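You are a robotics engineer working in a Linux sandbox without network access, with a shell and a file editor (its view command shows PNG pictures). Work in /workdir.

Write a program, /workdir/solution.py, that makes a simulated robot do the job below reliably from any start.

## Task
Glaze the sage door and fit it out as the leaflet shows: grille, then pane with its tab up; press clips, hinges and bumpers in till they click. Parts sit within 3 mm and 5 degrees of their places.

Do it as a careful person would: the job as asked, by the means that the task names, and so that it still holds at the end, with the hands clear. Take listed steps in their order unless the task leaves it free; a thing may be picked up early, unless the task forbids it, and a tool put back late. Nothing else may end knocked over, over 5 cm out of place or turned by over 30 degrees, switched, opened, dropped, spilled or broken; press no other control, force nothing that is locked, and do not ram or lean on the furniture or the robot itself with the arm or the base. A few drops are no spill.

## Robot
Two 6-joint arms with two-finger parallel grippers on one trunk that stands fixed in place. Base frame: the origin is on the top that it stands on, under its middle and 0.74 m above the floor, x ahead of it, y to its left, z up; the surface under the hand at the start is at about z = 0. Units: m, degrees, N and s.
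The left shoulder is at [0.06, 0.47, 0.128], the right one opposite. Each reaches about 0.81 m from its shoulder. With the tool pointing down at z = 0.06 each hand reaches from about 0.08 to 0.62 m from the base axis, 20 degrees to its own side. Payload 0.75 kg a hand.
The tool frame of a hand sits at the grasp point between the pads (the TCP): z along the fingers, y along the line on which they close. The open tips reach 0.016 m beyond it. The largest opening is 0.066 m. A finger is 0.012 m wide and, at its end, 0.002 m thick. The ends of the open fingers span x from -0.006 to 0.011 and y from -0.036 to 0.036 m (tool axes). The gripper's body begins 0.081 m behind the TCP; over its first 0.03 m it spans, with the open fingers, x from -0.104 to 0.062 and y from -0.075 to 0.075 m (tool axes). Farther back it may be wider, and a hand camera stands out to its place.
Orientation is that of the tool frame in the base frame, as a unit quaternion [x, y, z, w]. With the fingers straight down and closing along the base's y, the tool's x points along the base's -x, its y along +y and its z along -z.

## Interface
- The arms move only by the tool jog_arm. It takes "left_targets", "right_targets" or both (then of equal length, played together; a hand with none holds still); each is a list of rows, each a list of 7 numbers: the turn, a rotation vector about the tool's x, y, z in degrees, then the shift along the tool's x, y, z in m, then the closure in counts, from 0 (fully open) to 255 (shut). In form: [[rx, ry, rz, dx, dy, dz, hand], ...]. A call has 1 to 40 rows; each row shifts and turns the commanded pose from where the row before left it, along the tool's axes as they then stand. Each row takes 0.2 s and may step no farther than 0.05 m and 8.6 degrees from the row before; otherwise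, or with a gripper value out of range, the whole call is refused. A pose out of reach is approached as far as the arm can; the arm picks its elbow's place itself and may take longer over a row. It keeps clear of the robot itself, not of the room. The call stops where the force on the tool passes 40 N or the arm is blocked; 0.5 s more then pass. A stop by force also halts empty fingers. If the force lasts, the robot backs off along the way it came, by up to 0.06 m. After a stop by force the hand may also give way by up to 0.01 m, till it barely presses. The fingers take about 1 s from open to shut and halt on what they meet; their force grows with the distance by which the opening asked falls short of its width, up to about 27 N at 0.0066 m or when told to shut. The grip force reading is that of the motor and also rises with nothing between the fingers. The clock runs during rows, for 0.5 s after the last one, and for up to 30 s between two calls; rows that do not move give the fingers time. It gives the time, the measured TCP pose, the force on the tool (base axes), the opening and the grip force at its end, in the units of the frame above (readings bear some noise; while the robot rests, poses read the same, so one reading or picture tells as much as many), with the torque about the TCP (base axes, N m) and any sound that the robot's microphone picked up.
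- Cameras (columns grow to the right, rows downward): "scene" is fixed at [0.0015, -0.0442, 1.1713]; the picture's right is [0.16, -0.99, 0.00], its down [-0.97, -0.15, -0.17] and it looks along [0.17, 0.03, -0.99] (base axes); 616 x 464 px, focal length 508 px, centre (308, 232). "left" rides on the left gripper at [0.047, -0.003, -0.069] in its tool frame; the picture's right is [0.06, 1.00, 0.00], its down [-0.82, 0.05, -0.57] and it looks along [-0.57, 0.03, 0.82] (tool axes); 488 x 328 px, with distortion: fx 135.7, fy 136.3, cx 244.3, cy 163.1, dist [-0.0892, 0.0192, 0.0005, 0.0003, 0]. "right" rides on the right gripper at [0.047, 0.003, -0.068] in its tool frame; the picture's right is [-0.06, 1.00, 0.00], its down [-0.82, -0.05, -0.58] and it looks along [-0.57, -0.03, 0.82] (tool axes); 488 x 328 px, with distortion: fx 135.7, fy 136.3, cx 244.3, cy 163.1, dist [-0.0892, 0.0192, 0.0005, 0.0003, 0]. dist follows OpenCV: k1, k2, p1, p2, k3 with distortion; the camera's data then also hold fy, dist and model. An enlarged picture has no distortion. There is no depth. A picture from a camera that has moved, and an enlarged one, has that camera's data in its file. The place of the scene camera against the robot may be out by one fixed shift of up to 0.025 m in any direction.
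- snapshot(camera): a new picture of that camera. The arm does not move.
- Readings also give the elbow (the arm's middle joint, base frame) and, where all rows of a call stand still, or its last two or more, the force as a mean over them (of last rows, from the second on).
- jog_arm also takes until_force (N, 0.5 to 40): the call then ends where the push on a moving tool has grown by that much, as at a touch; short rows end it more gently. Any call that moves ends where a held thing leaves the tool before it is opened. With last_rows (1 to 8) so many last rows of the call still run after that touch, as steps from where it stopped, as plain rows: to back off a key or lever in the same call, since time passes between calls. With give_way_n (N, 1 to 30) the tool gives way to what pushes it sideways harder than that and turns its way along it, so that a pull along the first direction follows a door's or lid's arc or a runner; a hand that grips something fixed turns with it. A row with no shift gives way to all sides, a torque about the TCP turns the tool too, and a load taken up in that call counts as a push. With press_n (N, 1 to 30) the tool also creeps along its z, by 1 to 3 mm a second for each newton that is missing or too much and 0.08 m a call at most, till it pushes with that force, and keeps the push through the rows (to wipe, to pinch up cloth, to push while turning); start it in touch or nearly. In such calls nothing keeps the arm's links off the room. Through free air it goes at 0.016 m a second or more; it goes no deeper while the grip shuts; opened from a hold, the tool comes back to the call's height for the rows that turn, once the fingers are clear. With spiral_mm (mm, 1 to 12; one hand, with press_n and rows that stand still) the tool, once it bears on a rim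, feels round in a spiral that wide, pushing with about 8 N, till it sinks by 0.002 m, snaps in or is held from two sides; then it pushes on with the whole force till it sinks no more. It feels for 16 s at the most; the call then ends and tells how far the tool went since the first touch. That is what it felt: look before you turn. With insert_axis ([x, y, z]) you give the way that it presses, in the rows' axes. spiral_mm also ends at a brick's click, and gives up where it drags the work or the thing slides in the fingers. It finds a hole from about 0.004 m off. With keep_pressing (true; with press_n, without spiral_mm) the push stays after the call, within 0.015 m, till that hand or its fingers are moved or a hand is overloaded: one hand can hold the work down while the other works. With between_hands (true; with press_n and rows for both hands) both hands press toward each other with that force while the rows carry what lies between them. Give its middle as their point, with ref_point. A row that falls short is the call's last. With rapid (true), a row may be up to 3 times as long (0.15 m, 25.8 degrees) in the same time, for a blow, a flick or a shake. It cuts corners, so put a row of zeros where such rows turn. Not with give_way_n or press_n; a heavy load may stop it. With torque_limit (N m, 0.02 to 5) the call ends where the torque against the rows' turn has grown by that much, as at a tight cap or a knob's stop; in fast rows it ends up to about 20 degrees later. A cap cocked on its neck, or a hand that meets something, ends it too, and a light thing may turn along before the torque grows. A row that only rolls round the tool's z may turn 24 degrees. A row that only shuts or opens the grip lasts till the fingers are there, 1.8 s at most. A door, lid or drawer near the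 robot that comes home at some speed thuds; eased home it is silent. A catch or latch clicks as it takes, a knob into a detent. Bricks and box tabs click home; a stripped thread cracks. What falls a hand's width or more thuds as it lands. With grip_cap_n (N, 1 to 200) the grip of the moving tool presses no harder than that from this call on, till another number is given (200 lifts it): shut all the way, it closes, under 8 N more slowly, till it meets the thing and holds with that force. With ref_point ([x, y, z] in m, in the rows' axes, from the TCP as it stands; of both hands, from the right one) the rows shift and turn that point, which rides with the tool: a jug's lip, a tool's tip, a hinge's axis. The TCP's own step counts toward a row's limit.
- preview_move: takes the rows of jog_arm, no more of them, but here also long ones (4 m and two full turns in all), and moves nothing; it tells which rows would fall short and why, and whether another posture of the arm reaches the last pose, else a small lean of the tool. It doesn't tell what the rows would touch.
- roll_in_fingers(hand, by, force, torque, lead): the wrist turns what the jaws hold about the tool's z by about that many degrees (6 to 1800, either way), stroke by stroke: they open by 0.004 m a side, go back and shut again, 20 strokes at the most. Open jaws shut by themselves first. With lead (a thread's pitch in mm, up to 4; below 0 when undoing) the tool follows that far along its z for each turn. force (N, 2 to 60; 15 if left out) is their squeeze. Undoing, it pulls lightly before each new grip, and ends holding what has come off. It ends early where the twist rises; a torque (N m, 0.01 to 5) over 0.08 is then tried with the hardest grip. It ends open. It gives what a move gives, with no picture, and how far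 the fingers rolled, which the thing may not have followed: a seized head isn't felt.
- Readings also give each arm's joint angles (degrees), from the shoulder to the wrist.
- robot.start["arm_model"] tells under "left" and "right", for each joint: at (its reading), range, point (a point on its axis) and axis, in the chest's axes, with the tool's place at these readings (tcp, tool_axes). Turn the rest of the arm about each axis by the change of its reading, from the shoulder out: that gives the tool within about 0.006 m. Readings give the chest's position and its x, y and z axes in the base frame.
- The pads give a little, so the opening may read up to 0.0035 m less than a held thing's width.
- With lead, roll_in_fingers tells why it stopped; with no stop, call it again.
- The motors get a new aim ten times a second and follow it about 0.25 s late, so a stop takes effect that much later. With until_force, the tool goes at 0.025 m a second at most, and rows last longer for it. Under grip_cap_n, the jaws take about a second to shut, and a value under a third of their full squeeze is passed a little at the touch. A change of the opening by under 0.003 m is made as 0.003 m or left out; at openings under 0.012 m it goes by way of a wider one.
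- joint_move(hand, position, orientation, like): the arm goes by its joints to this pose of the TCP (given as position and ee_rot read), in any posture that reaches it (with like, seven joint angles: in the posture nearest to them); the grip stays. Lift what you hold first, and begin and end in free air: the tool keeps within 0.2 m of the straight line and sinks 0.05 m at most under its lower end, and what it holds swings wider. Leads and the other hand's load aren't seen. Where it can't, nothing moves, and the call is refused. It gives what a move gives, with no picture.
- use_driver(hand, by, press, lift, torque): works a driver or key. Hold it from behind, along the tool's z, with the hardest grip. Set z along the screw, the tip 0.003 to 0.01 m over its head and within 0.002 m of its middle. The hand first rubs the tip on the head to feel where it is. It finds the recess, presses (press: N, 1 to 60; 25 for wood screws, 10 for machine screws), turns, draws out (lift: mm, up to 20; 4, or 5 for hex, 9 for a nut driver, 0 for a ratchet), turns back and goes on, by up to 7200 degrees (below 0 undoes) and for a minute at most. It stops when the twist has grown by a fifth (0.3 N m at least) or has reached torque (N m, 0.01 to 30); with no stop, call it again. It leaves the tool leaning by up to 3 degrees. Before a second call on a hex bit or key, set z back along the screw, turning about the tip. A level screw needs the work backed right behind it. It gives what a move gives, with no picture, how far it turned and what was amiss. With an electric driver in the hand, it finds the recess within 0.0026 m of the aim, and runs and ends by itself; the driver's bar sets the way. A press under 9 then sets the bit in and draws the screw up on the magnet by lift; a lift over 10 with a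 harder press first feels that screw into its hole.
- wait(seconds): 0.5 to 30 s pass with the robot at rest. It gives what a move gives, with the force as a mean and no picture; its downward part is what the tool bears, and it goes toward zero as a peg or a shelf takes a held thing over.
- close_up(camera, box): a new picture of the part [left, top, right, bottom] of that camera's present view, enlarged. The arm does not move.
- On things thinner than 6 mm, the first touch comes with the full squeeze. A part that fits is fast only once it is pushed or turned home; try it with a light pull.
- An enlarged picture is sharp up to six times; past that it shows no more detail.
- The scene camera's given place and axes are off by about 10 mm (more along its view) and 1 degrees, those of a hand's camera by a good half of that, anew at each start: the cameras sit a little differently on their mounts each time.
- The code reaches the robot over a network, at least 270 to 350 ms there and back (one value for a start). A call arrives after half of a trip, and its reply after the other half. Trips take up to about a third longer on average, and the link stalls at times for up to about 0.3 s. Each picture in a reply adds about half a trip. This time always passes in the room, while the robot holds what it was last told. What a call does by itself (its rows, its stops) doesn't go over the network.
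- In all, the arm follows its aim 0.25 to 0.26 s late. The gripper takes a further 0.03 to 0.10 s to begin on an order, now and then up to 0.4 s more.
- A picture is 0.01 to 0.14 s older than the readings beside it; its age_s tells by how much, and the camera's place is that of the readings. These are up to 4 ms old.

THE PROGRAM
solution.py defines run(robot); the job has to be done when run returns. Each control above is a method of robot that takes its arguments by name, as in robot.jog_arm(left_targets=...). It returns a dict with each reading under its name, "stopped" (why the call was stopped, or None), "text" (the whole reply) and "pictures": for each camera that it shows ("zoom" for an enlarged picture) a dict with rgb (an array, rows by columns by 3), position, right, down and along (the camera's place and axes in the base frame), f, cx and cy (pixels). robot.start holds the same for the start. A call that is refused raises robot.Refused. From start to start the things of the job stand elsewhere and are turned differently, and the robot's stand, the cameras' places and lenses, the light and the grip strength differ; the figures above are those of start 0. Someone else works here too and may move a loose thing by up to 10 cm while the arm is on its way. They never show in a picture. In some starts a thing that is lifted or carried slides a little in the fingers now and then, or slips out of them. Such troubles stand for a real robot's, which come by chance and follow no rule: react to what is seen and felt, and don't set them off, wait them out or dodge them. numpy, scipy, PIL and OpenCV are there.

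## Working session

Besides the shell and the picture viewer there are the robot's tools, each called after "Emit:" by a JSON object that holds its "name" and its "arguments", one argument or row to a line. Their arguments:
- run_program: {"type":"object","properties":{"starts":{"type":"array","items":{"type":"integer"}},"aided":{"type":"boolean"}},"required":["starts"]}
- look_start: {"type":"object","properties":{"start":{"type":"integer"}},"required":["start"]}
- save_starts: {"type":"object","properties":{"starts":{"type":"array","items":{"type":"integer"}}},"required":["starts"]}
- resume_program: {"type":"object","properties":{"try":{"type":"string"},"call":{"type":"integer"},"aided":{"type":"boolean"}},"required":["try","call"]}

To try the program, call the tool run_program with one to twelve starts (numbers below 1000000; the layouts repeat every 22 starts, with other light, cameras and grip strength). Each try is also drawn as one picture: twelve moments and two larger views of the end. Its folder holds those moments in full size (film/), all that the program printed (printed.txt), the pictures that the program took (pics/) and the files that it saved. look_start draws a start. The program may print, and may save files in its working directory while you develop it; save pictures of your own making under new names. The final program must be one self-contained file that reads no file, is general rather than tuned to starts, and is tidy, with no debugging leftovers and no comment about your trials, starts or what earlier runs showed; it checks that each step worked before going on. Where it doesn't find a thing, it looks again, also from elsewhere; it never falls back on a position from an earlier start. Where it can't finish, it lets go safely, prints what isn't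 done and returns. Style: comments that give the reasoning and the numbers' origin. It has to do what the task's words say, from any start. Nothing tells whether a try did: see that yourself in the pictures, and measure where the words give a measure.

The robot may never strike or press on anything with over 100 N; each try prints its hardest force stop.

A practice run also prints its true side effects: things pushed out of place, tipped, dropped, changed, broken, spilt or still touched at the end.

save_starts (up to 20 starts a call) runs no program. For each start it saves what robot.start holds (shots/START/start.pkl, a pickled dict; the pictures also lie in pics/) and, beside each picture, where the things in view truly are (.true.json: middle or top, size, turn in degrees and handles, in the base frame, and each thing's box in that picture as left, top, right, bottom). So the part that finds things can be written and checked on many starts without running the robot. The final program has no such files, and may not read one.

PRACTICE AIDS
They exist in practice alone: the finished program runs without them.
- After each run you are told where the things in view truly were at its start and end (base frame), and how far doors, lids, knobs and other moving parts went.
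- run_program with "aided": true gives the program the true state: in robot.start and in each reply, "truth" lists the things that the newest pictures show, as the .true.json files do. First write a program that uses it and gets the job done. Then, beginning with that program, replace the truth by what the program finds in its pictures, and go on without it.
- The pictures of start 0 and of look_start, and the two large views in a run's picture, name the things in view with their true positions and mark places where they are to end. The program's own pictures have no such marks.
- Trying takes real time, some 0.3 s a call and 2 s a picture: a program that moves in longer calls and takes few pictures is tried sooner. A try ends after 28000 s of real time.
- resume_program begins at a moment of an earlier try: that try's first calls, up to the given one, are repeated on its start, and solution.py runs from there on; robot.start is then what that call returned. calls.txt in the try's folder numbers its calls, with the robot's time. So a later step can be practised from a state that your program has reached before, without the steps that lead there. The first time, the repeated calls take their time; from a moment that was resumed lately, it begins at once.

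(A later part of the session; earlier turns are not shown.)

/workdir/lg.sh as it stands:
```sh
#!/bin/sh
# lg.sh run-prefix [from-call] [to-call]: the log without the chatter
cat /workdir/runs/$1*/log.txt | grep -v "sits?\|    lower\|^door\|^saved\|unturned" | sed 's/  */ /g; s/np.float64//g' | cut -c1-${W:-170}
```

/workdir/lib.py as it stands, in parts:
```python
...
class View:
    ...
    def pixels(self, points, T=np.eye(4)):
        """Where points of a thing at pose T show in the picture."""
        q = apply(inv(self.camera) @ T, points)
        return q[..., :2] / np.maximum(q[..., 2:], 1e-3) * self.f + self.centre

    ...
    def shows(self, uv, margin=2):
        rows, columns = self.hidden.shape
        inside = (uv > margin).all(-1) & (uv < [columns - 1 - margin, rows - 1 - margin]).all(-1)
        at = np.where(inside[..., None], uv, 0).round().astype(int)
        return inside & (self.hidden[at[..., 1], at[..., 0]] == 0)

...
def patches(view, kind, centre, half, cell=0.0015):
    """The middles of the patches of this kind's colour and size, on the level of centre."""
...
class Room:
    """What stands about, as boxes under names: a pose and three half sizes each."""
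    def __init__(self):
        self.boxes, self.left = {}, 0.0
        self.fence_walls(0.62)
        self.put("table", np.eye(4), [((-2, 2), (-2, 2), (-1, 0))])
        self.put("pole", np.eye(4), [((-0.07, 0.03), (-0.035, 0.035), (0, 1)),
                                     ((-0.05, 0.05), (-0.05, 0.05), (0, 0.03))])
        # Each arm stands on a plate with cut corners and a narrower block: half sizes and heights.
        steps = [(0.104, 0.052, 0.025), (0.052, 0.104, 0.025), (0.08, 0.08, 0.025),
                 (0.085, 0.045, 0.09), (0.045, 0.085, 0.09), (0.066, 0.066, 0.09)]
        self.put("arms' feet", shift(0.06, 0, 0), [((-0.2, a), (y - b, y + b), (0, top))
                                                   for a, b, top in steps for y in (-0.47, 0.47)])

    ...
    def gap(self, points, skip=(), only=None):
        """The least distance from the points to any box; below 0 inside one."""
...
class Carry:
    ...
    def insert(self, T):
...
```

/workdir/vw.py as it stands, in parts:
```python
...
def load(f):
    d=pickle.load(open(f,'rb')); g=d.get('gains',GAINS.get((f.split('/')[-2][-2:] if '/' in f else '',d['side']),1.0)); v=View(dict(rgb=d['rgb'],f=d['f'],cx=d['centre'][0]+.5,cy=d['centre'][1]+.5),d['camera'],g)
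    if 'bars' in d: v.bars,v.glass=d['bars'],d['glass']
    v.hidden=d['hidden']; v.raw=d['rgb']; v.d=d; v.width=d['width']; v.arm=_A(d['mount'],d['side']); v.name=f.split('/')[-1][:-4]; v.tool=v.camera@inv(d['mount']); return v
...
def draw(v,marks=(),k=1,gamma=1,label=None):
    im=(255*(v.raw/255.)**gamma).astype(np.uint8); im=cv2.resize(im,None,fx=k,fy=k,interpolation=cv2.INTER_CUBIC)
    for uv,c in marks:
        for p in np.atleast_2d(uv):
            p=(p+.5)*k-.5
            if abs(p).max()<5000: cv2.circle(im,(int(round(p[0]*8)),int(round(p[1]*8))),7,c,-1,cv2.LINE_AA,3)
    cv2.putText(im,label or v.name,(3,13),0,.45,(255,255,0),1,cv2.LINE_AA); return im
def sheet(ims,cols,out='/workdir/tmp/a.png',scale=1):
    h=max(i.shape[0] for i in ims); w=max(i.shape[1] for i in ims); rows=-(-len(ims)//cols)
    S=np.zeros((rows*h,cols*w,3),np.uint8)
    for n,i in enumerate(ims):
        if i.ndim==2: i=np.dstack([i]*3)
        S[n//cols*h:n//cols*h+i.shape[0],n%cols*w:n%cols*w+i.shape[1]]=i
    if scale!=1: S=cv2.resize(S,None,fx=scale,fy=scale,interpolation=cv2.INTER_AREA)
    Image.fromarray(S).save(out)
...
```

Emit:
{"name": "run_program", "arguments": {
  "starts": [130,131,132,133,134,135,136,137,138,139,140,141],
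  "aided": false
}}

```text
start 130: the program ran to its end; ended at 1395 s after 520 calls; force stops 0; side effects: none; picture: runs/039_start130/film.png
truly, at the start (base frame, m): glazing grille middle [0.364, 0.23, 0.025], turned -4.0 degrees; acrylic pane middle [0.376, 0.406, 0.036], turned -4.0 degrees; glazing clip middle [0.469, -0.417, 0.009], turned -41.0 degrees; glazing clip middle [0.423, -0.316, 0.009], turned -5.0 degrees; glazing clip middle [0.151, -0.583, 0.009], turned 84.0 degrees; glazing clip middle [0.455, -0.469, 0.009], turned 0.0 degrees; press-in hinge middle [0.052, -0.171, 0.014], turned 97.0 degrees; press-in hinge middle [0.3, -0.467, 0.023], turned 144.0 degrees; stem bumper middle [0.228, -0.592, 0.006], turned 79.0 degrees; stem bumper middle [0.341, -0.203, 0.018], turned 125.0 degrees; fittings board middle [0.315, -0.44, 0.014], turned -90.0 degrees; glazing rest middle [0.37, 0.318, 0.011], turned -94.0 degrees; sage door middle [0.335, -0.105, 0.04], turned -90.0 degrees
truly, at the end (base frame, m): glazing grille middle [0.364, 0.23, 0.025], turned -4.0 degrees; acrylic pane middle [0.376, 0.406, 0.036], turned -4.0 degrees; glazing clip middle [0.469, -0.417, 0.009], turned -41.0 degrees; glazing clip middle [0.423, -0.316, 0.009], turned -5.0 degrees; glazing clip middle [0.151, -0.583, 0.009], turned 84.0 degrees; glazing clip middle [0.455, -0.469, 0.009], turned 0.0 degrees; press-in hinge middle [0.052, -0.171, 0.014], turned 97.0 degrees; press-in hinge middle [0.3, -0.467, 0.023], turned 144.0 degrees; stem bumper middle [0.228, -0.592, 0.006], turned 79.0 degrees; fittings board middle [0.315, -0.44, 0.014], turned -90.0 degrees; glazing rest middle [0.37, 0.318, 0.011], turned -94.0 degrees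; sage door middle [0.335, -0.105, 0.04], turned -90.0 degrees
arguments)
    ~~~~^^^^^^^^^^^^
  File "solution.py", line 2061, in clear_opening
    self.find(FITTINGS, self.lost)
    ~~~~~~~~~^^^^^^^^^^^^^^^^^^^^^
  File "solution.py", line 1628, in find
    raise DeadEnd(f"a {kind.name} is nowhere to be seen")
<run_path>.DeadEnd: a clip is nowhere to be seen

Not in place: grille, pane, clip, clip, clip, clip, hinge, hinge, bumper, bumper 520 calls 118 s cpu

start 131: the program ran to its end; ended at 1881 s after 742 calls; force stops 0; side effects: none; picture: runs/039_start131/film.png
truly, at the start (base frame, m): glazing grille middle [0.342, 0.421, 0.025], turned 6.0 degrees; acrylic pane middle [0.322, 0.596, 0.036], turned 6.0 degrees; glazing clip middle [0.405, -0.258, 0.018], turned 47.0 degrees; glazing clip middle [0.132, -0.086, 0.009], turned 87.0 degrees; glazing clip middle [0.138, -0.135, 0.009], turned -141.0 degrees; glazing clip middle [0.172, -0.329, 0.009], turned 74.0 degrees; press-in hinge middle [0.379, -0.117, 0.015], turned 89.0 degrees; press-in hinge middle [0.287, -0.37, 0.014], turned 106.0 degrees; stem bumper middle [0.169, -0.168, 0.008], turned 178.0 degrees; stem bumper middle [0.229, -0.284, 0.015], turned -109.0 degrees; sage door middle [0.335, 0.095, 0.04], turned -90.0 degrees; fittings board middle [0.315, -0.24, 0.014], turned -90.0 degrees; leaflet middle [0.619, -0.035, 0.133], turned -95.0 degrees; glazing rest middle [0.332, 0.508, 0.011], turned -84.0 degrees
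truly, at the end (base frame, m): glazing grille middle [0.336, 0.094, 0.041], turned 90.0 degrees; acrylic pane middle [0.335, 0.095, 0.06], turned 90.0 degrees; glazing clip middle [0.255, 0.094, 0.05], turned 0.0 degrees; glazing clip middle [0.335, -0.03, 0.05], turned -72.0 degrees; glazing clip middle [0.414, 0.094, 0.05], turned 144.0 degrees; glazing clip middle [0.335, 0.219, 0.05], turned -45.0 degrees; press-in hinge middle [0.456, 0.195, 0.057], turned -90.0 degrees; press-in hinge middle [0.456, -0.006, 0.057], turned -90.0 degrees; stem bumper middle [0.232, -0.053, 0.051], turned -144.0 degrees; stem bumper middle [0.232, 0.243, 0.051], turned 40.0 degrees; glazing rest middle [0.332, 0.508, 0.011], turned -84.0 degrees; fittings board middle [0.315, -0.239, 0.014], turned -90.0 degrees; sage door middle [0.335, 0.094, 0.04], turned -90.0 degrees
Trying again, as the right arm stopped on its way (the held thing left the tool).
Trying again, as the clip isn't in the fingers as it was.
Trying again, as the right arm stopped on its way (the held thing left the tool).
Trying again, as the fingers closed to 0 mm on the hinge.
Trying again, as something keeps the fingers from the bumper.
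Trying again, as something keeps the fingers from the bumper.
Trying again, as something keeps the fingers from the bumper.
All parts are in place. 742 calls 335 s cpu

start 132: the program ran to its end; ended at 1121 s after 507 calls; force stops 0; side effects: none; picture: runs/039_start132/film.png
truly, at the start (base frame, m): glazing grille middle [0.427, 0.325, 0.025], turned -13.0 degrees; acrylic pane middle [0.468, 0.496, 0.036], turned -13.0 degrees; glazing clip middle [0.406, -0.212, 0.009], turned -149.0 degrees; glazing clip middle [0.358, -0.326, 0.018], turned 125.0 degrees; glazing clip middle [0.144, -0.337, 0.009], turned -29.0 degrees; glazing clip middle [0.276, -0.511, 0.009], turned -132.0 degrees; press-in hinge middle [0.118, -0.236, 0.014], turned -55.0 degrees; press-in hinge middle [0.293, -0.413, 0.023], turned -46.0 degrees; stem bumper middle [0.178, -0.077, 0.006], turned 175.0 degrees; stem bumper middle [0.254, -0.235, 0.015], turned 174.0 degrees; sage door middle [0.335, -0.005, 0.04], turned -90.0 degrees; fittings board middle [0.321, -0.334, 0.014], turned -90.0 degrees; leaflet middle [0.635, -0.132, 0.133], turned -83.0 degrees
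truly, at the end (base frame, m): glazing grille middle [0.335, -0.005, 0.041], turned 90.0 degrees; acrylic pane middle [0.335, -0.005, 0.06], turned -90.0 degrees; glazing clip middle [0.335, 0.119, 0.05], turned -149.0 degrees; glazing clip middle [0.414, -0.005, 0.05], turned 20.0 degrees; glazing clip middle [0.255, -0.005, 0.05], turned -178.0 degrees; glazing clip middle [0.335, -0.13, 0.05], turned -116.0 degrees; press-in hinge middle [0.456, -0.105, 0.057], turned -90.0 degrees; press-in hinge middle [0.456, 0.095, 0.057], turned -90.0 degrees; stem bumper middle [0.232, -0.153, 0.051], turned -139.0 degrees; stem bumper middle [0.232, 0.143, 0.051], turned 28.0 degrees; glazing rest middle [0.448, 0.41, 0.011], turned -103.0 degrees; fittings board middle [0.321, -0.334, 0.014], turned -90.0 degrees
All parts are in place. 507 calls 118 s cpu

start 133: the program ran to its end; ended at 1106 s after 489 calls; force stops 0; side effects: none; picture: runs/039_start133/film.png
truly, at the start (base frame, m): glazing grille middle [0.349, 0.414, 0.025], turned -6.0 degrees; acrylic pane middle [0.367, 0.589, 0.036], turned -6.0 degrees; glazing clip middle [0.232, -0.252, 0.018], turned 79.0 degrees; glazing clip middle [0.132, 0.042, 0.009], turned 65.0 degrees; glazing clip middle [0.133, -0.333, 0.009], turned -148.0 degrees; glazing clip middle [0.364, -0.223, 0.018], turned 61.0 degrees; press-in hinge middle [0.439, -0.227, 0.023], turned 160.0 degrees; press-in hinge middle [0.132, -0.064, 0.014], turned 51.0 degrees; stem bumper middle [0.302, -0.342, 0.015], turned -27.0 degrees; stem bumper middle [0.378, -0.383, 0.015], turned -3.0 degrees; glazing rest middle [0.358, 0.501, 0.011], turned -96.0 degrees; fittings board middle [0.359, -0.275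, 0.014], turned -104.0 degrees
truly, at the end (base frame, m): glazing grille middle [0.336, 0.095, 0.041], turned 90.0 degrees; acrylic pane middle [0.336, 0.095, 0.06], turned 90.0 degrees; glazing clip middle [0.335, -0.029, 0.05], turned 80.0 degrees; glazing clip middle [0.414, 0.095, 0.05], turned 79.0 degrees; glazing clip middle [0.255, 0.095, 0.05], turned 76.0 degrees; glazing clip middle [0.335, 0.22, 0.05], turned 62.0 degrees; press-in hinge middle [0.456, 0.195, 0.057], turned -90.0 degrees; press-in hinge middle [0.456, -0.005, 0.057], turned -90.0 degrees; stem bumper middle [0.232, -0.053, 0.051], turned -65.0 degrees; stem bumper middle [0.232, 0.243, 0.051], turned 56.0 degrees; glazing rest middle [0.358, 0.501, 0.011], turned -96.0 degrees; fittings board middle [0.359, -0.275, 0.014], turned -104.0 degrees; sage door middle [0.335, 0.095, 0.04], turned -90.0 degrees
All parts are in place. 489 calls 142 s cpu

start 134: the program ran to its end; ended at 1017 s after 473 calls; force stops 0; side effects: none; picture: runs/039_start134/film.png
truly, at the start (base frame, m): glazing grille middle [0.291, 0.311, 0.025], turned -6.0 degrees; acrylic pane middle [0.308, 0.486, 0.036], turned -6.0 degrees; glazing clip middle [0.263, -0.275, 0.018], turned 104.0 degrees; glazing clip middle [0.121, -0.058, 0.009], turned 164.0 degrees; glazing clip middle [0.462, -0.412, 0.009], turned -5.0 degrees; glazing clip middle [0.133, -0.285, 0.009], turned -139.0 degrees; press-in hinge middle [0.359, -0.274, 0.023], turned 152.0 degrees; press-in hinge middle [0.254, -0.408, 0.023], turned -3.0 degrees; stem bumper middle [0.368, 0.005, 0.018], turned 40.0 degrees; stem bumper middle [0.325, -0.502, 0.006], turned -93.0 degrees; fittings board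 middle [0.315, -0.34, 0.014], turned -90.0 degrees; glazing rest middle [0.3, 0.398, 0.011], turned -96.0 degrees; sage door middle [0.335, -0.005, 0.04], turned -90.0 degrees
truly, at the end (base frame, m): glazing grille middle [0.335, -0.005, 0.041], turned -90.0 degrees; acrylic pane middle [0.335, -0.005, 0.06], turned 90.0 degrees; glazing clip middle [0.414, -0.005, 0.05], turned -2.0 degrees; glazing clip middle [0.255, -0.005, 0.05], turned 89.0 degrees; glazing clip middle [0.336, -0.129, 0.05], turned -4.0 degrees; glazing clip middle [0.334, 0.12, 0.05], turned 116.0 degrees; press-in hinge middle [0.456, 0.096, 0.057], turned -90.0 degrees; press-in hinge middle [0.456, -0.104, 0.057], turned -90.0 degrees; stem bumper middle [0.231, 0.143, 0.051], turned 29.0 degrees; stem bumper middle [0.233, -0.153, 0.051], turned -65.0 degrees; glazing rest middle [0.3, 0.398, 0.011], turned -96.0 degrees; fittings board middle [0.315, -0.34, 0.014], turned -90.0 degrees
All parts are in place. 473 calls 71 s cpu

start 135: the program ran to its end; ended at 1351 s after 553 calls; force stops 0; side effects: none; picture: runs/039_start135/film.png
truly, at the start (base frame, m): glazing grille middle [0.384, 0.417, 0.025], turned 11.0 degrees; acrylic pane middle [0.35, 0.59, 0.036], turned 11.0 degrees; glazing clip middle [0.203, -0.406, 0.009], turned 45.0 degrees; glazing clip middle [0.14, -0.248, 0.009], turned -102.0 degrees; glazing clip middle [0.357, -0.119, 0.009], turned 51.0 degrees; glazing clip middle [0.424, -0.265, 0.018], turned 60.0 degrees; press-in hinge middle [0.333, -0.319, 0.023], turned -117.0 degrees; press-in hinge middle [0.155, -0.157, 0.015], turned 88.0 degrees; stem bumper middle [0.534, -0.376, 0.006], turned 17.0 degrees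; stem bumper middle [0.14, -0.217, 0.006], turned -96.0 degrees; sage door middle [0.335, 0.095, 0.04], turned -90.0 degrees; fittings board middle [0.315, -0.24, 0.014], turned -90.0 degrees; leaflet middle [0.643, 0.154, 0.133], turned -88.0 degrees
truly, at the end (base frame, m): glazing grille middle [0.335, 0.094, 0.041], turned 90.0 degrees; acrylic pane middle [0.336, 0.093, 0.06], turned 90.0 degrees; glazing clip middle [0.335, -0.03, 0.05], turned -105.0 degrees; glazing clip middle [0.336, 0.219, 0.05], turned 108.0 degrees; glazing clip middle [0.256, 0.094, 0.05], turned -138.0 degrees; glazing clip middle [0.415, 0.094, 0.05], turned -151.0 degrees; press-in hinge middle [0.457, 0.194, 0.057], turned -90.0 degrees; press-in hinge middle [0.456, -0.006, 0.057], turned -90.0 degrees; stem bumper middle [0.233, 0.242, 0.051], turned -33.0 degrees; stem bumper middle [0.232, -0.054, 0.051], turned 38.0 degrees; glazing rest middle [0.367, 0.503, 0.011], turned -79.0 degrees; fittings board middle [0.315, -0.24, 0.014], turned -90.0 degrees; sage door middle [0.336, 0.094, 0.04], turned -90.0 degrees
All parts are in place. 553 calls 191 s cpu

start 136: the program ran to its end; ended at 1557 s after 650 calls; force stops 0; side effects: none; picture: runs/039_start136/film.png
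truly, at the start (base frame, m): glazing grille middle [0.32, 0.485, 0.025], turned -1.0 degrees; acrylic pane middle [0.323, 0.661, 0.036], turned -1.0 degrees; glazing clip middle [0.078, -0.057, 0.009], turned -137.0 degrees; glazing clip middle [0.084, -0.123, 0.009], turned 169.0 degrees; glazing clip middle [0.091, -0.228, 0.009], turned -116.0 degrees; glazing clip middle [0.18, -0.198, 0.018], turned 108.0 degrees; press-in hinge middle [0.217, -0.409, 0.014], turned 134.0 degrees; press-in hinge middle [0.466, -0.143, 0.014], turned 6.0 degrees; stem bumper middle [0.122, -0.341, 0.006], turned -135.0 degrees; sage door middle [0.285, 0.145, 0.04], turned -90.0 degrees; fittings board middle [0.265, -0.19, 0.014], turned -90.0 degrees; leaflet middle [0.581, 0.189, 0.133], turned -93.0 degrees
truly, at the end (base frame, m): glazing grille middle [0.285, 0.144, 0.041], turned 90.0 degrees; acrylic pane middle [0.285, 0.143, 0.06], turned 90.0 degrees; glazing clip middle [0.205, 0.145, 0.05], turned -167.0 degrees; glazing clip middle [0.284, 0.02, 0.05], turned 95.0 degrees; glazing clip middle [0.285, 0.269, 0.05], turned 152.0 degrees; glazing clip middle [0.364, 0.144, 0.05], turned 67.0 degrees; press-in hinge middle [0.405, 0.044, 0.057], turned -90.0 degrees; press-in hinge middle [0.406, 0.244, 0.057], turned -90.0 degrees; stem bumper middle [0.181, -0.003, 0.051], turned 49.0 degrees; glazing rest middle [0.322, 0.573, 0.011], turned -91.0 degrees; fittings board middle [0.265, -0.19, 0.014], turned -90.0 degrees; sage door middle [0.284, 0.144, 0.04], turned -90.0 degrees; leaflet middle [0.581, 0.189, 0.133], turned -93.0 degrees
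Trying again, as the clip isn't where it was.
Trying again, as the clip doesn't go into its place.
All parts are in place. 650 calls 232 s cpu

start 137: the program ran to its end; ended at 1241 s after 527 calls; force stops 0; side effects: none; picture: runs/039_start137/film.png
truly, at the start (base frame, m): glazing grille middle [0.355, 0.447, 0.025], turned 25.0 degrees; acrylic pane middle [0.28, 0.606, 0.036], turned 25.0 degrees; glazing clip middle [0.137, -0.048, 0.009], turned 48.0 degrees; glazing clip middle [0.133, -0.272, 0.009], turned 83.0 degrees; glazing clip middle [0.127, -0.317, 0.009], turned 31.0 degrees; glazing clip middle [0.117, -0.203, 0.009], turned 65.0 degrees; press-in hinge middle [0.468, -0.181, 0.015], turned -141.0 degrees; press-in hinge middle [0.258, -0.384, 0.016], turned -86.0 degrees; stem bumper middle [0.314, -0.351, 0.015], turned 89.0 degrees; sage door middle [0.335, 0.095, 0.04], turned -90.0 degrees; fittings board middle [0.318, -0.256, 0.014], turned -84.0 degrees; leaflet middle [0.642, -0.013, 0.133], turned -88.0 degrees
truly, at the end (base frame, m): glazing grille middle [0.335, 0.094, 0.041], turned 90.0 degrees; acrylic pane middle [0.335, 0.094, 0.06], turned 90.0 degrees; glazing clip middle [0.414, 0.095, 0.05], turned -25.0 degrees; glazing clip middle [0.334, 0.219, 0.05], turned -40.0 degrees; glazing clip middle [0.255, 0.095, 0.05], turned -88.0 degrees; glazing clip middle [0.334, -0.03, 0.05], turned -85.0 degrees; press-in hinge middle [0.455, 0.195, 0.057], turned -90.0 degrees; press-in hinge middle [0.455, -0.005, 0.057], turned -90.0 degrees; stem bumper middle [0.231, 0.243, 0.051], turned 40.0 degrees; stem bumper middle [0.231, -0.053, 0.051], turned 76.0 degrees; glazing rest middle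 [0.318, 0.527, 0.011], turned -65.0 degrees; fittings board middle [0.318, -0.255, 0.014], turned -84.0 degrees; sage door middle [0.334, 0.095, 0.04], turned -90.0 degrees
All parts are in place. 527 calls 164 s cpu

start 138: the program ran to its end; ended at 1078 s after 486 calls; force stops 0; side effects: none; picture: runs/039_start138/film.png
truly, at the start (base frame, m): glazing grille middle [0.351, 0.322, 0.025], turned 6.0 degrees; acrylic pane middle [0.334, 0.497, 0.036], turned 6.0 degrees; glazing clip middle [0.353, -0.456, 0.009], turned 113.0 degrees; glazing clip middle [0.141, -0.339, 0.009], turned 26.0 degrees; glazing clip middle [0.3, -0.237, 0.018], turned -14.0 degrees; glazing clip middle [0.225, -0.479, 0.009], turned -80.0 degrees; press-in hinge middle [0.45, -0.351, 0.016], turned 105.0 degrees; press-in hinge middle [0.098, -0.174, 0.014], turned -163.0 degrees; stem bumper middle [0.353, -0.112, 0.018], turned 114.0 degrees; stem bumper middle [0.027, -0.217, 0.006], turned 123.0 degrees; sage door middle [0.335, -0.005, 0.04], turned -90.0 degrees; fittings board middle [0.315, -0.34, 0.014], turned -90.0 degrees; leaflet middle [0.64, -0.051, 0.133], turned -83.0 degrees
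truly, at the end (base frame, m): glazing grille middle [0.334, -0.004, 0.041], turned 90.0 degrees; acrylic pane middle [0.334, -0.004, 0.06], turned 90.0 degrees; glazing clip middle [0.335, 0.12, 0.05], turned 7.0 degrees; glazing clip middle [0.255, -0.004, 0.05], turned -137.0 degrees; glazing clip middle [0.414, -0.004, 0.05], turned -163.0 degrees; glazing clip middle [0.335, -0.129, 0.05], turned -80.0 degrees; press-in hinge middle [0.456, 0.096, 0.057], turned -90.0 degrees; press-in hinge middle [0.456, -0.104, 0.057], turned -90.0 degrees; stem bumper middle [0.232, 0.144, 0.051], turned -42.0 degrees; stem bumper middle [0.232, -0.152, 0.051], turned -121.0 degrees; glazing rest middle [0.342, 0.409, 0.011], turned -84.0 degrees; fittings board middle [0.315, -0.34, 0.014], turned -90.0 degrees
All parts are in place. 486 calls 96 s cpu

start 139: the program ran to its end; ended at 1267 s after 541 calls; force stops 0; side effects: none; picture: runs/039_start139/film.png
truly, at the start (base frame, m): glazing grille middle [0.404, 0.428, 0.025], turned 16.0 degrees; acrylic pane middle [0.356, 0.597, 0.036], turned 16.0 degrees; glazing clip middle [0.131, -0.279, 0.009], turned 54.0 degrees; glazing clip middle [0.463, -0.133, 0.009], turned 9.0 degrees; glazing clip middle [0.347, -0.258, 0.018], turned 165.0 degrees; glazing clip middle [0.163, -0.354, 0.009], turned -158.0 degrees; press-in hinge middle [0.157, -0.153, 0.016], turned -133.0 degrees; press-in hinge middle [0.441, -0.279, 0.023], turned 101.0 degrees; stem bumper middle [0.351, -0.402, 0.006], turned -128.0 degrees; stem bumper middle [0.197, -0.048, 0.018], turned 142.0 degrees; sage door middle [0.335, 0.095, 0.04], turned -90.0 degrees; fittings board middle [0.315, -0.24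, 0.014], turned -90.0 degrees; leaflet middle [0.625, 0.049, 0.133], turned -87.0 degrees
truly, at the end (base frame, m): glazing grille middle [0.336, 0.094, 0.041], turned 90.0 degrees; acrylic pane middle [0.336, 0.094, 0.06], turned 90.0 degrees; glazing clip middle [0.335, -0.03, 0.05], turned -171.0 degrees; glazing clip middle [0.336, 0.219, 0.05], turned -82.0 degrees; glazing clip middle [0.415, 0.094, 0.05], turned 143.0 degrees; glazing clip middle [0.256, 0.095, 0.05], turned 81.0 degrees; press-in hinge middle [0.457, 0.194, 0.057], turned -90.0 degrees; press-in hinge middle [0.456, -0.006, 0.057], turned -90.0 degrees; stem bumper middle [0.233, 0.243, 0.051], turned 40.0 degrees; stem bumper middle [0.232, -0.053, 0.051], turned -103.0 degrees; glazing rest middle [0.38, 0.512, 0.011], turned -74.0 degrees; fittings board middle [0.314, -0.24, 0.014], turned -90.0 degrees; sage door middle [0.336, 0.094, 0.04], turned -90.0 degrees
Trying again, as something keeps the fingers from the clip.
Trying again, as the bumper isn't in the fingers as it was.
All parts are in place. 541 calls 179 s cpu

start 140: the program ran to its end; ended at 1195 s after 552 calls; force stops 0; side effects: none; picture: runs/039_start140/film.png
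truly, at the start (base frame, m): glazing grille middle [0.238, 0.218, 0.025], turned -18.0 degrees; acrylic pane middle [0.291, 0.386, 0.036], turned -18.0 degrees; glazing clip middle [0.117, -0.151, 0.009], turned -121.0 degrees; glazing clip middle [0.189, -0.317, 0.009], turned -21.0 degrees; glazing clip middle [0.311, -0.557, 0.009], turned 113.0 degrees; glazing clip middle [0.223, -0.603, 0.009], turned 30.0 degrees; press-in hinge middle [0.033, -0.291, 0.014], turned 54.0 degrees; press-in hinge middle [0.386, -0.482, 0.023], turned -178.0 degrees; stem bumper middle [0.232, -0.361, 0.015], turned 170.0 degrees; fittings board middle [0.315, -0.44, 0.014], turned -90.0 degrees; glazing rest middle [0.264, 0.302, 0.011], turned -108.0 degrees; sage door middle [0.335, -0.105, 0.04], turned -90.0 degrees
truly, at the end (base frame, m): glazing grille middle [0.335, -0.105, 0.041], turned 90.0 degrees; acrylic pane middle [0.333, -0.103, 0.06], turned 90.0 degrees; glazing clip middle [0.255, -0.104, 0.05], turned -72.0 degrees; glazing clip middle [0.334, 0.021, 0.05], turned 160.0 degrees; glazing clip middle [0.414, -0.104, 0.05], turned 113.0 degrees; glazing clip middle [0.334, -0.228, 0.05], turned -64.0 degrees; press-in hinge middle [0.455, -0.204, 0.057], turned -90.0 degrees; press-in hinge middle [0.455, -0.004, 0.057], turned -90.0 degrees; stem bumper middle [0.231, -0.252, 0.051], turned -17.0 degrees; stem bumper middle [0.231, 0.044, 0.051], turned -65.0 degrees; fittings board middle [0.315, -0.44, 0.014], turned -90.0 degrees; glazing rest middle [0.264, 0.302, 0.011], turned -108.0 degrees; sage door middle [0.334, -0.104, 0.04], turned -90.0 degrees
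Trying again, as the clip doesn't go into its place.
Trying again, as something keeps the fingers from the bumper.
All parts are in place. 552 calls 104 s cpu

start 141: the program ran to its end; ended at 1080 s after 497 calls; force stops 0; side effects: none; picture: runs/039_start141/film.png
truly, at the start (base frame, m): glazing grille middle [0.319, 0.396, 0.025], turned -18.0 degrees; acrylic pane middle [0.373, 0.563, 0.036], turned -18.0 degrees; glazing clip middle [0.462, -0.225, 0.009], turned -4.0 degrees; glazing clip middle [0.156, -0.203, 0.009], turned 61.0 degrees; glazing clip middle [0.304, -0.408, 0.009], turned 23.0 degrees; glazing clip middle [0.153, -0.156, 0.009], turned -123.0 degrees; press-in hinge middle [0.37, -0.395, 0.016], turned 0.0 degrees; press-in hinge middle [0.481, -0.362, 0.014], turned -76.0 degrees; stem bumper middle [0.311, -0.243, 0.016], turned -70.0 degrees; glazing rest middle [0.346, 0.48, 0.011], turned -108.0 degrees; fittings board middle [0.315, -0.29, 0.014], turned -90.0 degrees
truly, at the end (base frame, m): glazing grille middle [0.335, 0.044, 0.041], turned 90.0 degrees; acrylic pane middle [0.335, 0.045, 0.06], turned 90.0 degrees; glazing clip middle [0.334, -0.08, 0.05], turned -4.0 degrees; glazing clip middle [0.414, 0.045, 0.05], turned -44.0 degrees; glazing clip middle [0.255, 0.045, 0.05], turned -37.0 degrees; glazing clip middle [0.334, 0.169, 0.05], turned 177.0 degrees; press-in hinge middle [0.455, 0.145, 0.057], turned -90.0 degrees; press-in hinge middle [0.455, -0.055, 0.057], turned -90.0 degrees; stem bumper middle [0.231, -0.103, 0.051], turned -82.0 degrees; stem bumper middle [0.231, 0.193, 0.051], turned 20.0 degrees; glazing rest middle [0.346, 0.48, 0.011], turned -108.0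 degrees; fittings board middle [0.315, -0.29, 0.014], turned -90.0 degrees
All parts are in place. 497 calls 92 s cpu
```

```bash
cd /workdir && W=200 ./lg.sh 039_start130 | head -90
```

```text
leaflet 0.828 [602.85 -92.28 0. ] -88.148
scan 58 [0.35 0.42 0.01] [('pane', (1.0), 376, 403, 25)]
 examine pane 60 0.967 0.967 [376. 403. 26.1 -3.8 0.3 -33.3]
 examine pane 62 1.000 1.000 [ 375.9 402.7 26. -3.8 0.5 -125. ]
 examined pane [(0.97, 1.0), (1.0, 0.97)] [ 376. 402.9 26. -3.8 0.3 -113.8]
scan 64 [0.28 0.48 0.01] [('grille', (0.33), 332, 339, 40)]
scan 66 [0.46 0.48 0.01] []
scan 68 [0.28 0.3 0.01] [('grille', (0.79), 364, 227, 30)]
 examine grille 70 0.896 0.896 [ 364. 227.1 29.6 -3.8 0.2 -167.1]
 examine grille 72 0.980 0.980 [363.9 227. 29.7 -3.9 0.2 176.7]
 examined grille [(0.9, 0.98), (0.98, 0.9)] [ 363.9 227.1 29.6 -3.8 0.2 -173.7]
scan 75 [ 0.46 -0.24 0.01] [('bumper', (0.36), 355, -208, 56), ('clip', (0.6), 422, -318, 12), ('hinge', (0.36), 436, -407, 19), ('hinge', (0.47), 475, -283, 15)]
 examine clip 77 0.597 0.870 [ 421.7 -319.1 9.1 176.7 178.6 -11.4]
 examine clip 79 0.645 0.821 [ 421.7 -318.8 1. 1.2 3.6 -89.2]
 examined clip [((0.6), (0.64)), ((0.64), (0.49))] [ 421.7 -319. 8.8 175.3 179.4 31.3]
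scan 81 [ 0.28 -0.42 0.01] [('clip', (0.39), 305, -431, 13), ('clip', (0.37), 338, -454, 16), ('clip', (0.46), 303, -470, 15), ('hinge', (0.87), 312, -451, 21)]
 examine hinge 83 0.795 0.795 [ 312.2 -450.1 23.9 -125.9 21. -130.6]
 examine hinge 85 0.822 0.822 [ 311.9 -449.9 24.7 -126.5 22.3 -127.3]
 examined hinge [(0.79, 0.82), (0.82, 0.79)] [ 312. -450. 24.4 -126.2 21.6 -128.9]
scan 87 [ 0.28 -0.06 0.01] [('bumper', (0.37), 327, -197, 57), ('hinge', (0.35), 193, -124, 19)]
scan 89 [ 0.1 -0.24 0.01] [('clip', (0.34), 81, -144, 12), ('hinge', (0.89), 75, -171, 17), ('hinge', (0.4), 189, -278, 15), ('bumper', (0.39), 75, -162, 13)]
 examine hinge 91 0.739 0.739 [ 74.4 -170.8 14.9 -172.9 19.5 -176.5]
 examine hinge 93 0.724 0.724 [ 74.9 -170.6 17.3 -172.6 21.2 -175.5]
 examined hinge [(0.74, 0.71), (0.72, 0.74)] [ 74.6 -170.6 16.3 -172.8 20.5 -175.7]
scan 95 [ 0.46 -0.42 0.01] [('clip', (0.74), 467, -420, 11)]
 examine clip 97 0.834 0.857 [ 467.3 -419.9 8.4 -0. 1.7 161.1]
 examine clip 99 0.789 0.833 [ 467.2 -419.6 8.4 -2.5 2.8 -107.3]
 examined clip [((0.83), (0.78)), ((0.79), (0.83))] [ 467.2 -419.8 8.5 -2.7 2. -133.7]
scan 101 [ 0.46 -0.06 0.01] []
scan 103 [ 0.1 -0.42 0.01] []
scan 105 [ 0.1 -0.06 0.01] []
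scan 107 [ 0.28 -0.6 0.01] [('bumper', (0.73), 227, -595, 12)]
 examine bumper 109 0.692 0.865 [ 225. -595. 7.1 -172.8 91.5 78.8]
 examine bumper 111 0.745 0.835 [ 225. -595.1 6.4 -139.5 91.6 78.8]
 examined bumper [((0.69), (0.74)), ((0.75), (0.69))] [ 225. -595.1 6.6 -174. 91.5 78.8]
scan 114 [0.28 0.12 0.01] [('clip', (0.32), 252, 170, 14), ('clip', (0.4), 245, 208, 17), ('clip', (0.43), 329, 167, 14), ('clip', (0.39), 375, 164, 14), ('clip', (0.41), 399, 163, 13)]
scan 117 [ 0.46 -0.6 0.01] [('clip', (0.69), 454, -472, 8)]
 examine clip 119 0.486 0.873 [ 453.6 -471.8 8.4 1.9 1.7 173.9]
 examine clip 121 0.853 0.859 [ 453.4 -471.7 8.4 -1.9 2.6 -108.8]
 examined clip [((0.49), (0.83)), ((0.85), (0.49))] [ 453.5 -471.8 8.4 -2.1 2. -132.1]
scan 123 [ 0.1 -0.6 0.01] []
scan 126 [0.46 0.12 0.01] [('clip', (0.4), 446, 148, 14), ('clip', (0.34), 375, 153, 14), ('clip', (0.3), 488, 256, 13), ('clip', (0.44), 428, 149, 18)]
scan 128 [0.1 0.12 0.01] []
scan 131 [ 0.28 -0.19 0.02] [('bumper', (0.47), 335, -196, 56), ('bumper', (0.38), 276, -211, 56), ('bumper', (0.71), 340, -208, 16)]
 examine bumper 133 0.658 0.874 [ 339.6 -206.8 19.4 -20.7 92.2 124.4]
 examine bumper 135 0.737 0.946 [ 339.9 -206.8 19. -67.9 91.5 124.6]
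 examined bumper [((0.66), (0.74)), ((0.74), (0.65))] [ 339.8 -206.8 19. -42.9 91.9 124.4]
scan 137 [ 0.28 -0.03 0.02] []
scan 139 [ 0.38 -0.19 0.02] []
scan 141 [ 0.38 -0.03 0.02] [('clip', (0.32), 270, 89, 12), ('clip', (0.42), 277, 89, 13)]
 examine clip 143 0.446 0.505 [ 304.8 -463.9 31.4 24.8 92.5 142.6]
 examine clip 145 0.143 0.529 [ 305.4 -455.6 30.1 57. 90.3 -36.2]
 examined clip [((0.45), (0.05)), ((0.14), (0.14))] [ 303.7 -463. 30.7 26.5 92. 143.3]
 examine clip 148 0.456 0.544 [432.1 149.6 21.1 -99.4 93.8 86.2]
 examine clip 150 0.161 0.340 [442.9 157.9 18.5 -3.3 90.2 -95.4]
 examined clip [((0.46), (0.18)), ((0.16), (0.51))] [442.9 158.2 18.6 -7.1 89.7 -94.5]
 examine clip 152 0.509 0.621 [328.9 164. 12.6 -68.9 84. -93.4]
 examine clip 154 0.419 0.379 [330.3 168.2 17.5 57.6 100.5 -94.8]
 examined clip [((0.51), (-0.03)), ((0.42), (0.41))] [329.8 166.8 15.8 135.2 93. -91.5]
 examine clip 156 -0.134 0.298 [292.2 71.2 13.2 -40.6 41.9 -37.8]
 examine clip 158 0.518 0.615 [405.4 159.2 13. -54.1 85. -93.4]
 examine clip 160 0.108 0.245 [402.6 168.4 9. 178.7 179.4 129.5]
 examined clip [((0.52), (-0.02)), ((0.11), (-0.01))] [405.3 158.6 13.9 -43.2 84.1 -92.9]
 examine clip 162 0.451 0.577 [ 441.5 149.3 22. -143.5 93.6 86.2]
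 examine clip 164 0.146 0.309 [442. 158.1 19.1 49.7 91.6 -89.2]
 examined clip [((0.45), (0.17)), ((0.15), (0.51))] [442.7 158.6 18.1 170.7 90.2 -92.2]
 examine clip 166 0.433 0.434 [255.1 205.5 18.6 -1.3 95. 176.2]
 examine clip 168 0.372 0.311 [257.7 195.7 13.9 -27.5 102.7 177.5]
 examined clip [((0.43), (0.38)), ((0.37), (0.44))] [255.9 205.2 18.3 -19.3 98.7 176.6]
 examine clip 170 0.470 0.565 [ 368.6 153.1 17.6 -106.6 95.9 86.1]
 examine clip 172 0.092 0.339 [366.4 157.8 17.9 -72.7 153.7 90.2]
 examined clip [((0.47), (0.0)), ((0.09), (-0.11))] [ 368.2 153.2 18.3 -163.1 96.9 87. ]
 examine clip 175 0.360 0.417 [ 300.7 -429.1 2.7 176.2 175. -28.1]
 examine clip 177 0.143 0.494 [ 295.6 -416.4 -10.2 50.4 37.2 35.4]
 examined clip [((0.36), (0.01)), ((0.14), (-0.27))] [ 299. -428.3 3.2 177.5 174.8 19.1]
scan 179 [ 0.46 -0.24 0.01] []
scan 181 [ 0.28 -0.42 0.01] []
scan 183 [ 0.28 -0.06 0.01] []
scan 185 [ 0.1 -0.24 0.01] []
scan 187 [ 0.46 -0.42 0.01] []
scan 189 [ 0.46 -0.06 0.01] []
scan 192 [ 0.1 -0.42 0.01] []
scan 194 [ 0.1 -0.06 0.01] []
scan 196 [ 0.28 -0.6 0.01] []
scan 199 [0.28 0.12 0.01] [('clip', (0.45), 253, 172, 15), ('clip', (0.35), 327, 191, 13), ('clip', (0.4), 256, 244, 13), ('clip', (0.43), 373, 164, 14), ('clip', (0.47), 355, 165, 16), ('clip', (0.48
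scan 202 [ 0.46 -0.6 0.01] []
scan 204 [ 0.1 -0.6 0.01] []
scan 207 [0.46 0.12 0.01] [('clip', (0.58), 466, 158, 15), ('clip', (0.31), 430, 230, 13), ('clip', (0.42), 473, 220, 13), ('clip', (0.52), 342, 157, 15), ('clip', (0.58), 445, 159, 14), ('clip', (0.5
 examine clip 209 0.486 0.490 [479. 166.9 17.8 -7.9 96.4 175.9]
 examine clip 211 0.107 0.239 [467.5 161.6 21.7 178.5 177.6 40.4]
```

```bash
cd /workdir && cat vw.py | head -60; W=200 ./lg.sh 039_start130 | grep "scan .* -0.6 \|scan.* -0.42" ; ls runs/039_start130 | grep scan | tr '\n' ' '
```

```text
import pickle,glob,sys; sys.path[:0]=['/workdir']
from lib import *
from PIL import Image,ImageDraw
np.set_printoptions(precision=2,suppress=True,linewidth=200)
import os
GAINS=pickle.load(open('/workdir/tmp/gains.pkl','rb')) if os.path.exists('/workdir/tmp/gains.pkl') else {}
class _A:
    def __init__(s,m,side): s.m=m; s.side=side
    def mount(s): return s.m
def load(f):
    d=pickle.load(open(f,'rb')); g=d.get('gains',GAINS.get((f.split('/')[-2][-2:] if '/' in f else '',d['side']),1.0)); v=View(dict(rgb=d['rgb'],f=d['f'],cx=d['centre'][0]+.5,cy=d['centre'][1]+.5),d['camera'],g)
    if 'bars' in d: v.bars,v.glass=d['bars'],d['glass']
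    v.hidden=d['hidden']; v.raw=d['rgb']; v.d=d; v.width=d['width']; v.arm=_A(d['mount'],d['side']); v.name=f.split('/')[-1][:-4]; v.tool=v.camera@inv(d['mount']); return v
def loads(pat): return [load(f) for f in sorted(glob.glob(pat))]
def draw(v,marks=(),k=1,gamma=1,label=None):
    im=(255*(v.raw/255.)**gamma).astype(np.uint8); im=cv2.resize(im,None,fx=k,fy=k,interpolation=cv2.INTER_CUBIC)
    for uv,c in marks:
        for p in np.atleast_2d(uv):
            p=(p+.5)*k-.5
            if abs(p).max()<5000: cv2.circle(im,(int(round(p[0]*8)),int(round(p[1]*8))),7,c,-1,cv2.LINE_AA,3)
    cv2.putText(im,label or v.name,(3,13),0,.45,(255,255,0),1,cv2.LINE_AA); return im
def sheet(ims,cols,out='/workdir/tmp/a.png',scale=1):
    h=max(i.shape[0] for i in ims); w=max(i.shape[1] for i in ims); rows=-(-len(ims)//cols)
    S=np.zeros((rows*h,cols*w,3),np.uint8)
    for n,i in enumerate(ims):
        if i.ndim==2: i=np.dstack([i]*3)
        S[n//cols*h:n//cols*h+i.shape[0],n%cols*w:n%cols*w+i.shape[1]]=i
    if scale!=1: S=cv2.resize(S,None,fx=scale,fy=scale,interpolation=cv2.INTER_AREA)
    Image.fromarray(S).save(out)
if __name__=='__main__':
    sheet([draw(v,gamma=float(sys.argv[4]) if len(sys.argv)>4 else 1) for v in loads(sys.argv[1])],int(sys.argv[2]),scale=float(sys.argv[3]) if len(sys.argv)>3 else 1)
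def rect(v,T,xr,yr,k=4,gamma=1,grid=10):
    """plane z=0 of pose T; x to the right, y down; k px per mm"""
    x,y=np.meshgrid(np.arange(xr[0],xr[1],1/k),np.arange(yr[0],yr[1],1/k)); uv=v.pixels(np.dstack([x,y,0*x])/1000,T).astype(np.float32)
    im=cv2.remap((255*(v.raw/255.)**gamma).astype(np.uint8),uv[...,0],uv[...,1],cv2.INTER_CUBIC); o=im.copy()
    for a in range(-(-xr[0]//grid)*grid,xr[1],grid): cv2.line(o,(int((a-xr[0])*k),0),(int((a-xr[0])*k),9999),(255,0,0) if a==0 else (0,255,255),1); cv2.putText(im,str(a),(int((a-xr[0])*k)+1,10),0,.3,(255,255,0)); cv2.putText(o,str(a),(int((a-xr[0])*k)+1,10),0,.3,(255,255,0))
    for a in range(-(-yr[0]//grid)*grid,yr[1],grid): cv2.line(o,(0,int((a-yr[0])*k)),(9999,int((a-yr[0])*k)),(255,0,0) if a==0 else (0,255,255),1); cv2.putText(im,str(a),(0,int((a-yr[0])*k)),0,.3,(255,255,0)); cv2.putText(o,str(a),(0,int((a-yr[0])*k)),0,.3,(255,255,0))
    return cv2.addWeighted(im,.7,o,.3,0)
def tri(pairs):
    A=np.zeros((3,3)); b=np.zeros(3); rays=[]
    for v,p in pairs:
        d=unit(v.camera[:3,:3]@np.r_[(np.array(p)-v.centre)/v.f,1]); M=np.eye(3)-np.outer(d,d); A+=M; b+=M@v.camera[:3,3]
    P=np.linalg.solve(A,b); return P,[round(norm(v.pixels(P)-p),1) for v,p in pairs]
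scan 81 [ 0.28 -0.42 0.01] [('clip', (0.39), 305, -431, 13), ('clip', (0.37), 338, -454, 16), ('clip', (0.46), 303, -470, 15), ('hinge', (0.87), 312, -451, 21)]
scan 95 [ 0.46 -0.42 0.01] [('clip', (0.74), 467, -420, 11)]
scan 103 [ 0.1 -0.42 0.01] []
scan 107 [ 0.28 -0.6 0.01] [('bumper', (0.73), 227, -595, 12)]
scan 117 [ 0.46 -0.6 0.01] [('clip', (0.69), 454, -472, 8)]
scan 123 [ 0.1 -0.6 0.01] []
scan 181 [ 0.28 -0.42 0.01] []
scan 187 [ 0.46 -0.42 0.01] []
scan 192 [ 0.1 -0.42 0.01] []
scan 196 [ 0.28 -0.6 0.01] []
scan 202 [ 0.46 -0.6 0.01] []
scan 204 [ 0.1 -0.6 0.01] []
scan 272 [ 0.28 -0.42 0.01] []
scan 278 [ 0.46 -0.42 0.01] []
scan 282 [ 0.1 -0.42 0.01] [('clip', (0.4), 189, -533, 13), ('clip', (0.32), 191, -291, 12)]
scan 286 [ 0.28 -0.6 0.01] []
scan 292 [ 0.46 -0.6 0.01] []
scan 294 [ 0.1 -0.6 0.01] []
scan 396 [ 0.28 -0.42 0.01] []
scan 403 [ 0.46 -0.42 0.01] []
scan 408 [ 0.1 -0.42 0.01] [('clip', (0.36), 189, -533, 12)]
scan 412 [ 0.28 -0.6 0.01] []
scan 418 [ 0.46 -0.6 0.01] []
scan 420 [ 0.1 -0.6 0.01] []
v058_scan.pkl v064_scan.pkl v066_scan.pkl v068_scan.pkl v075_scan.pkl v081_scan.pkl v087_scan.pkl v089_scan.pkl v095_scan.pkl v101_scan.pkl v103_scan.pkl v105_scan.pkl v107_scan.pkl v114_scan.pkl v117_scan.pkl v123_scan.pkl v126_scan.pkl v128_scan.pkl v131_scan.pkl v137_scan.pkl v139_scan.pkl v141_scan.pkl v179_scan.pkl v181_scan.pkl v183_scan.pkl v185_scan.pkl v187_scan.pkl v189_scan.pkl v192_scan.pkl v194_scan.pkl v196_scan.pkl v199_scan.pkl v202_scan.pkl v204_scan.pkl v207_scan.pkl v221_scan.pkl v224_scan.pkl v226_scan.pkl v228_scan.pkl v230_scan.pkl v270_scan.pkl v272_scan.pkl v274_scan.pkl v276_scan.pkl v278_scan.pkl v280_scan.pkl v282_scan.pkl v284_scan.pkl v286_scan.pkl v289_scan.pkl v292_scan.pkl v294_scan.pkl v297_scan.pkl v299_scan.pkl v301_scan.pkl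 v303_scan.pkl v309_scan.pkl v311_scan.pkl v313_scan.pkl v315_scan.pkl v317_scan.pkl v319_scan.pkl v321_scan.pkl v324_scan.pkl v326_scan.pkl v328_scan.pkl v330_scan.pkl v394_scan.pkl v396_scan.pkl v398_scan.pkl v401_scan.pkl v403_scan.pkl v406_scan.pkl v408_scan.pkl v410_scan.pkl v412_scan.pkl v415_scan.pkl v418_scan.pkl v420_scan.pkl v423_scan.pkl v441_scan.pkl v443_scan.pkl v445_scan.pkl v451_scan.pkl v453_scan.pkl v455_scan.pkl v457_scan.pkl v460_scan.pkl v462_scan.pkl v464_scan.pkl v467_scan.pkl v469_scan.pkl v471_scan.pkl v473_scan.pkl 
```

```bash
cd /workdir && cat > tmp/t_130.py <<'EOF'
import sys; sys.path.insert(0,'/workdir')
from vw import *
ims=[]
p=np.array([0.150,-0.586,0.013])
for n in (107,123,196,204,294,420):
    v=load('runs/039_start130/v%03d_scan.pkl'%n)
    uv=v.pixels(p)
    sp=patches(v,clip,np.r_[v.d['at'][:2],0.013],0.14)
    print(n,v.d['at'],uv,v.shows(uv),[ (s*1e3).round() for s in sp])
    ims.append(draw(v,[(uv+[0,0],(255,0,0))]))
sheet(ims,3)
r=Room(); print(r.gap(p,only=["arms' feet"]))
EOF
python3 tmp/t_130.py
```

```text
107 [ 0.28 -0.6   0.01] [149.98 -17.84] False []
123 [ 0.1  -0.6   0.01] [292.17 216.77] True []
196 [ 0.28 -0.6   0.01] [399.2  147.47] True [array([ 191., -539.,   13.])]
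204 [ 0.1  -0.6   0.01] [229.33 239.67] True []
294 [ 0.1  -0.6   0.01] [264.79 101.68] True []
420 [ 0.1  -0.6   0.01] [190.41 201.51] True []
0.03736308338453881
```

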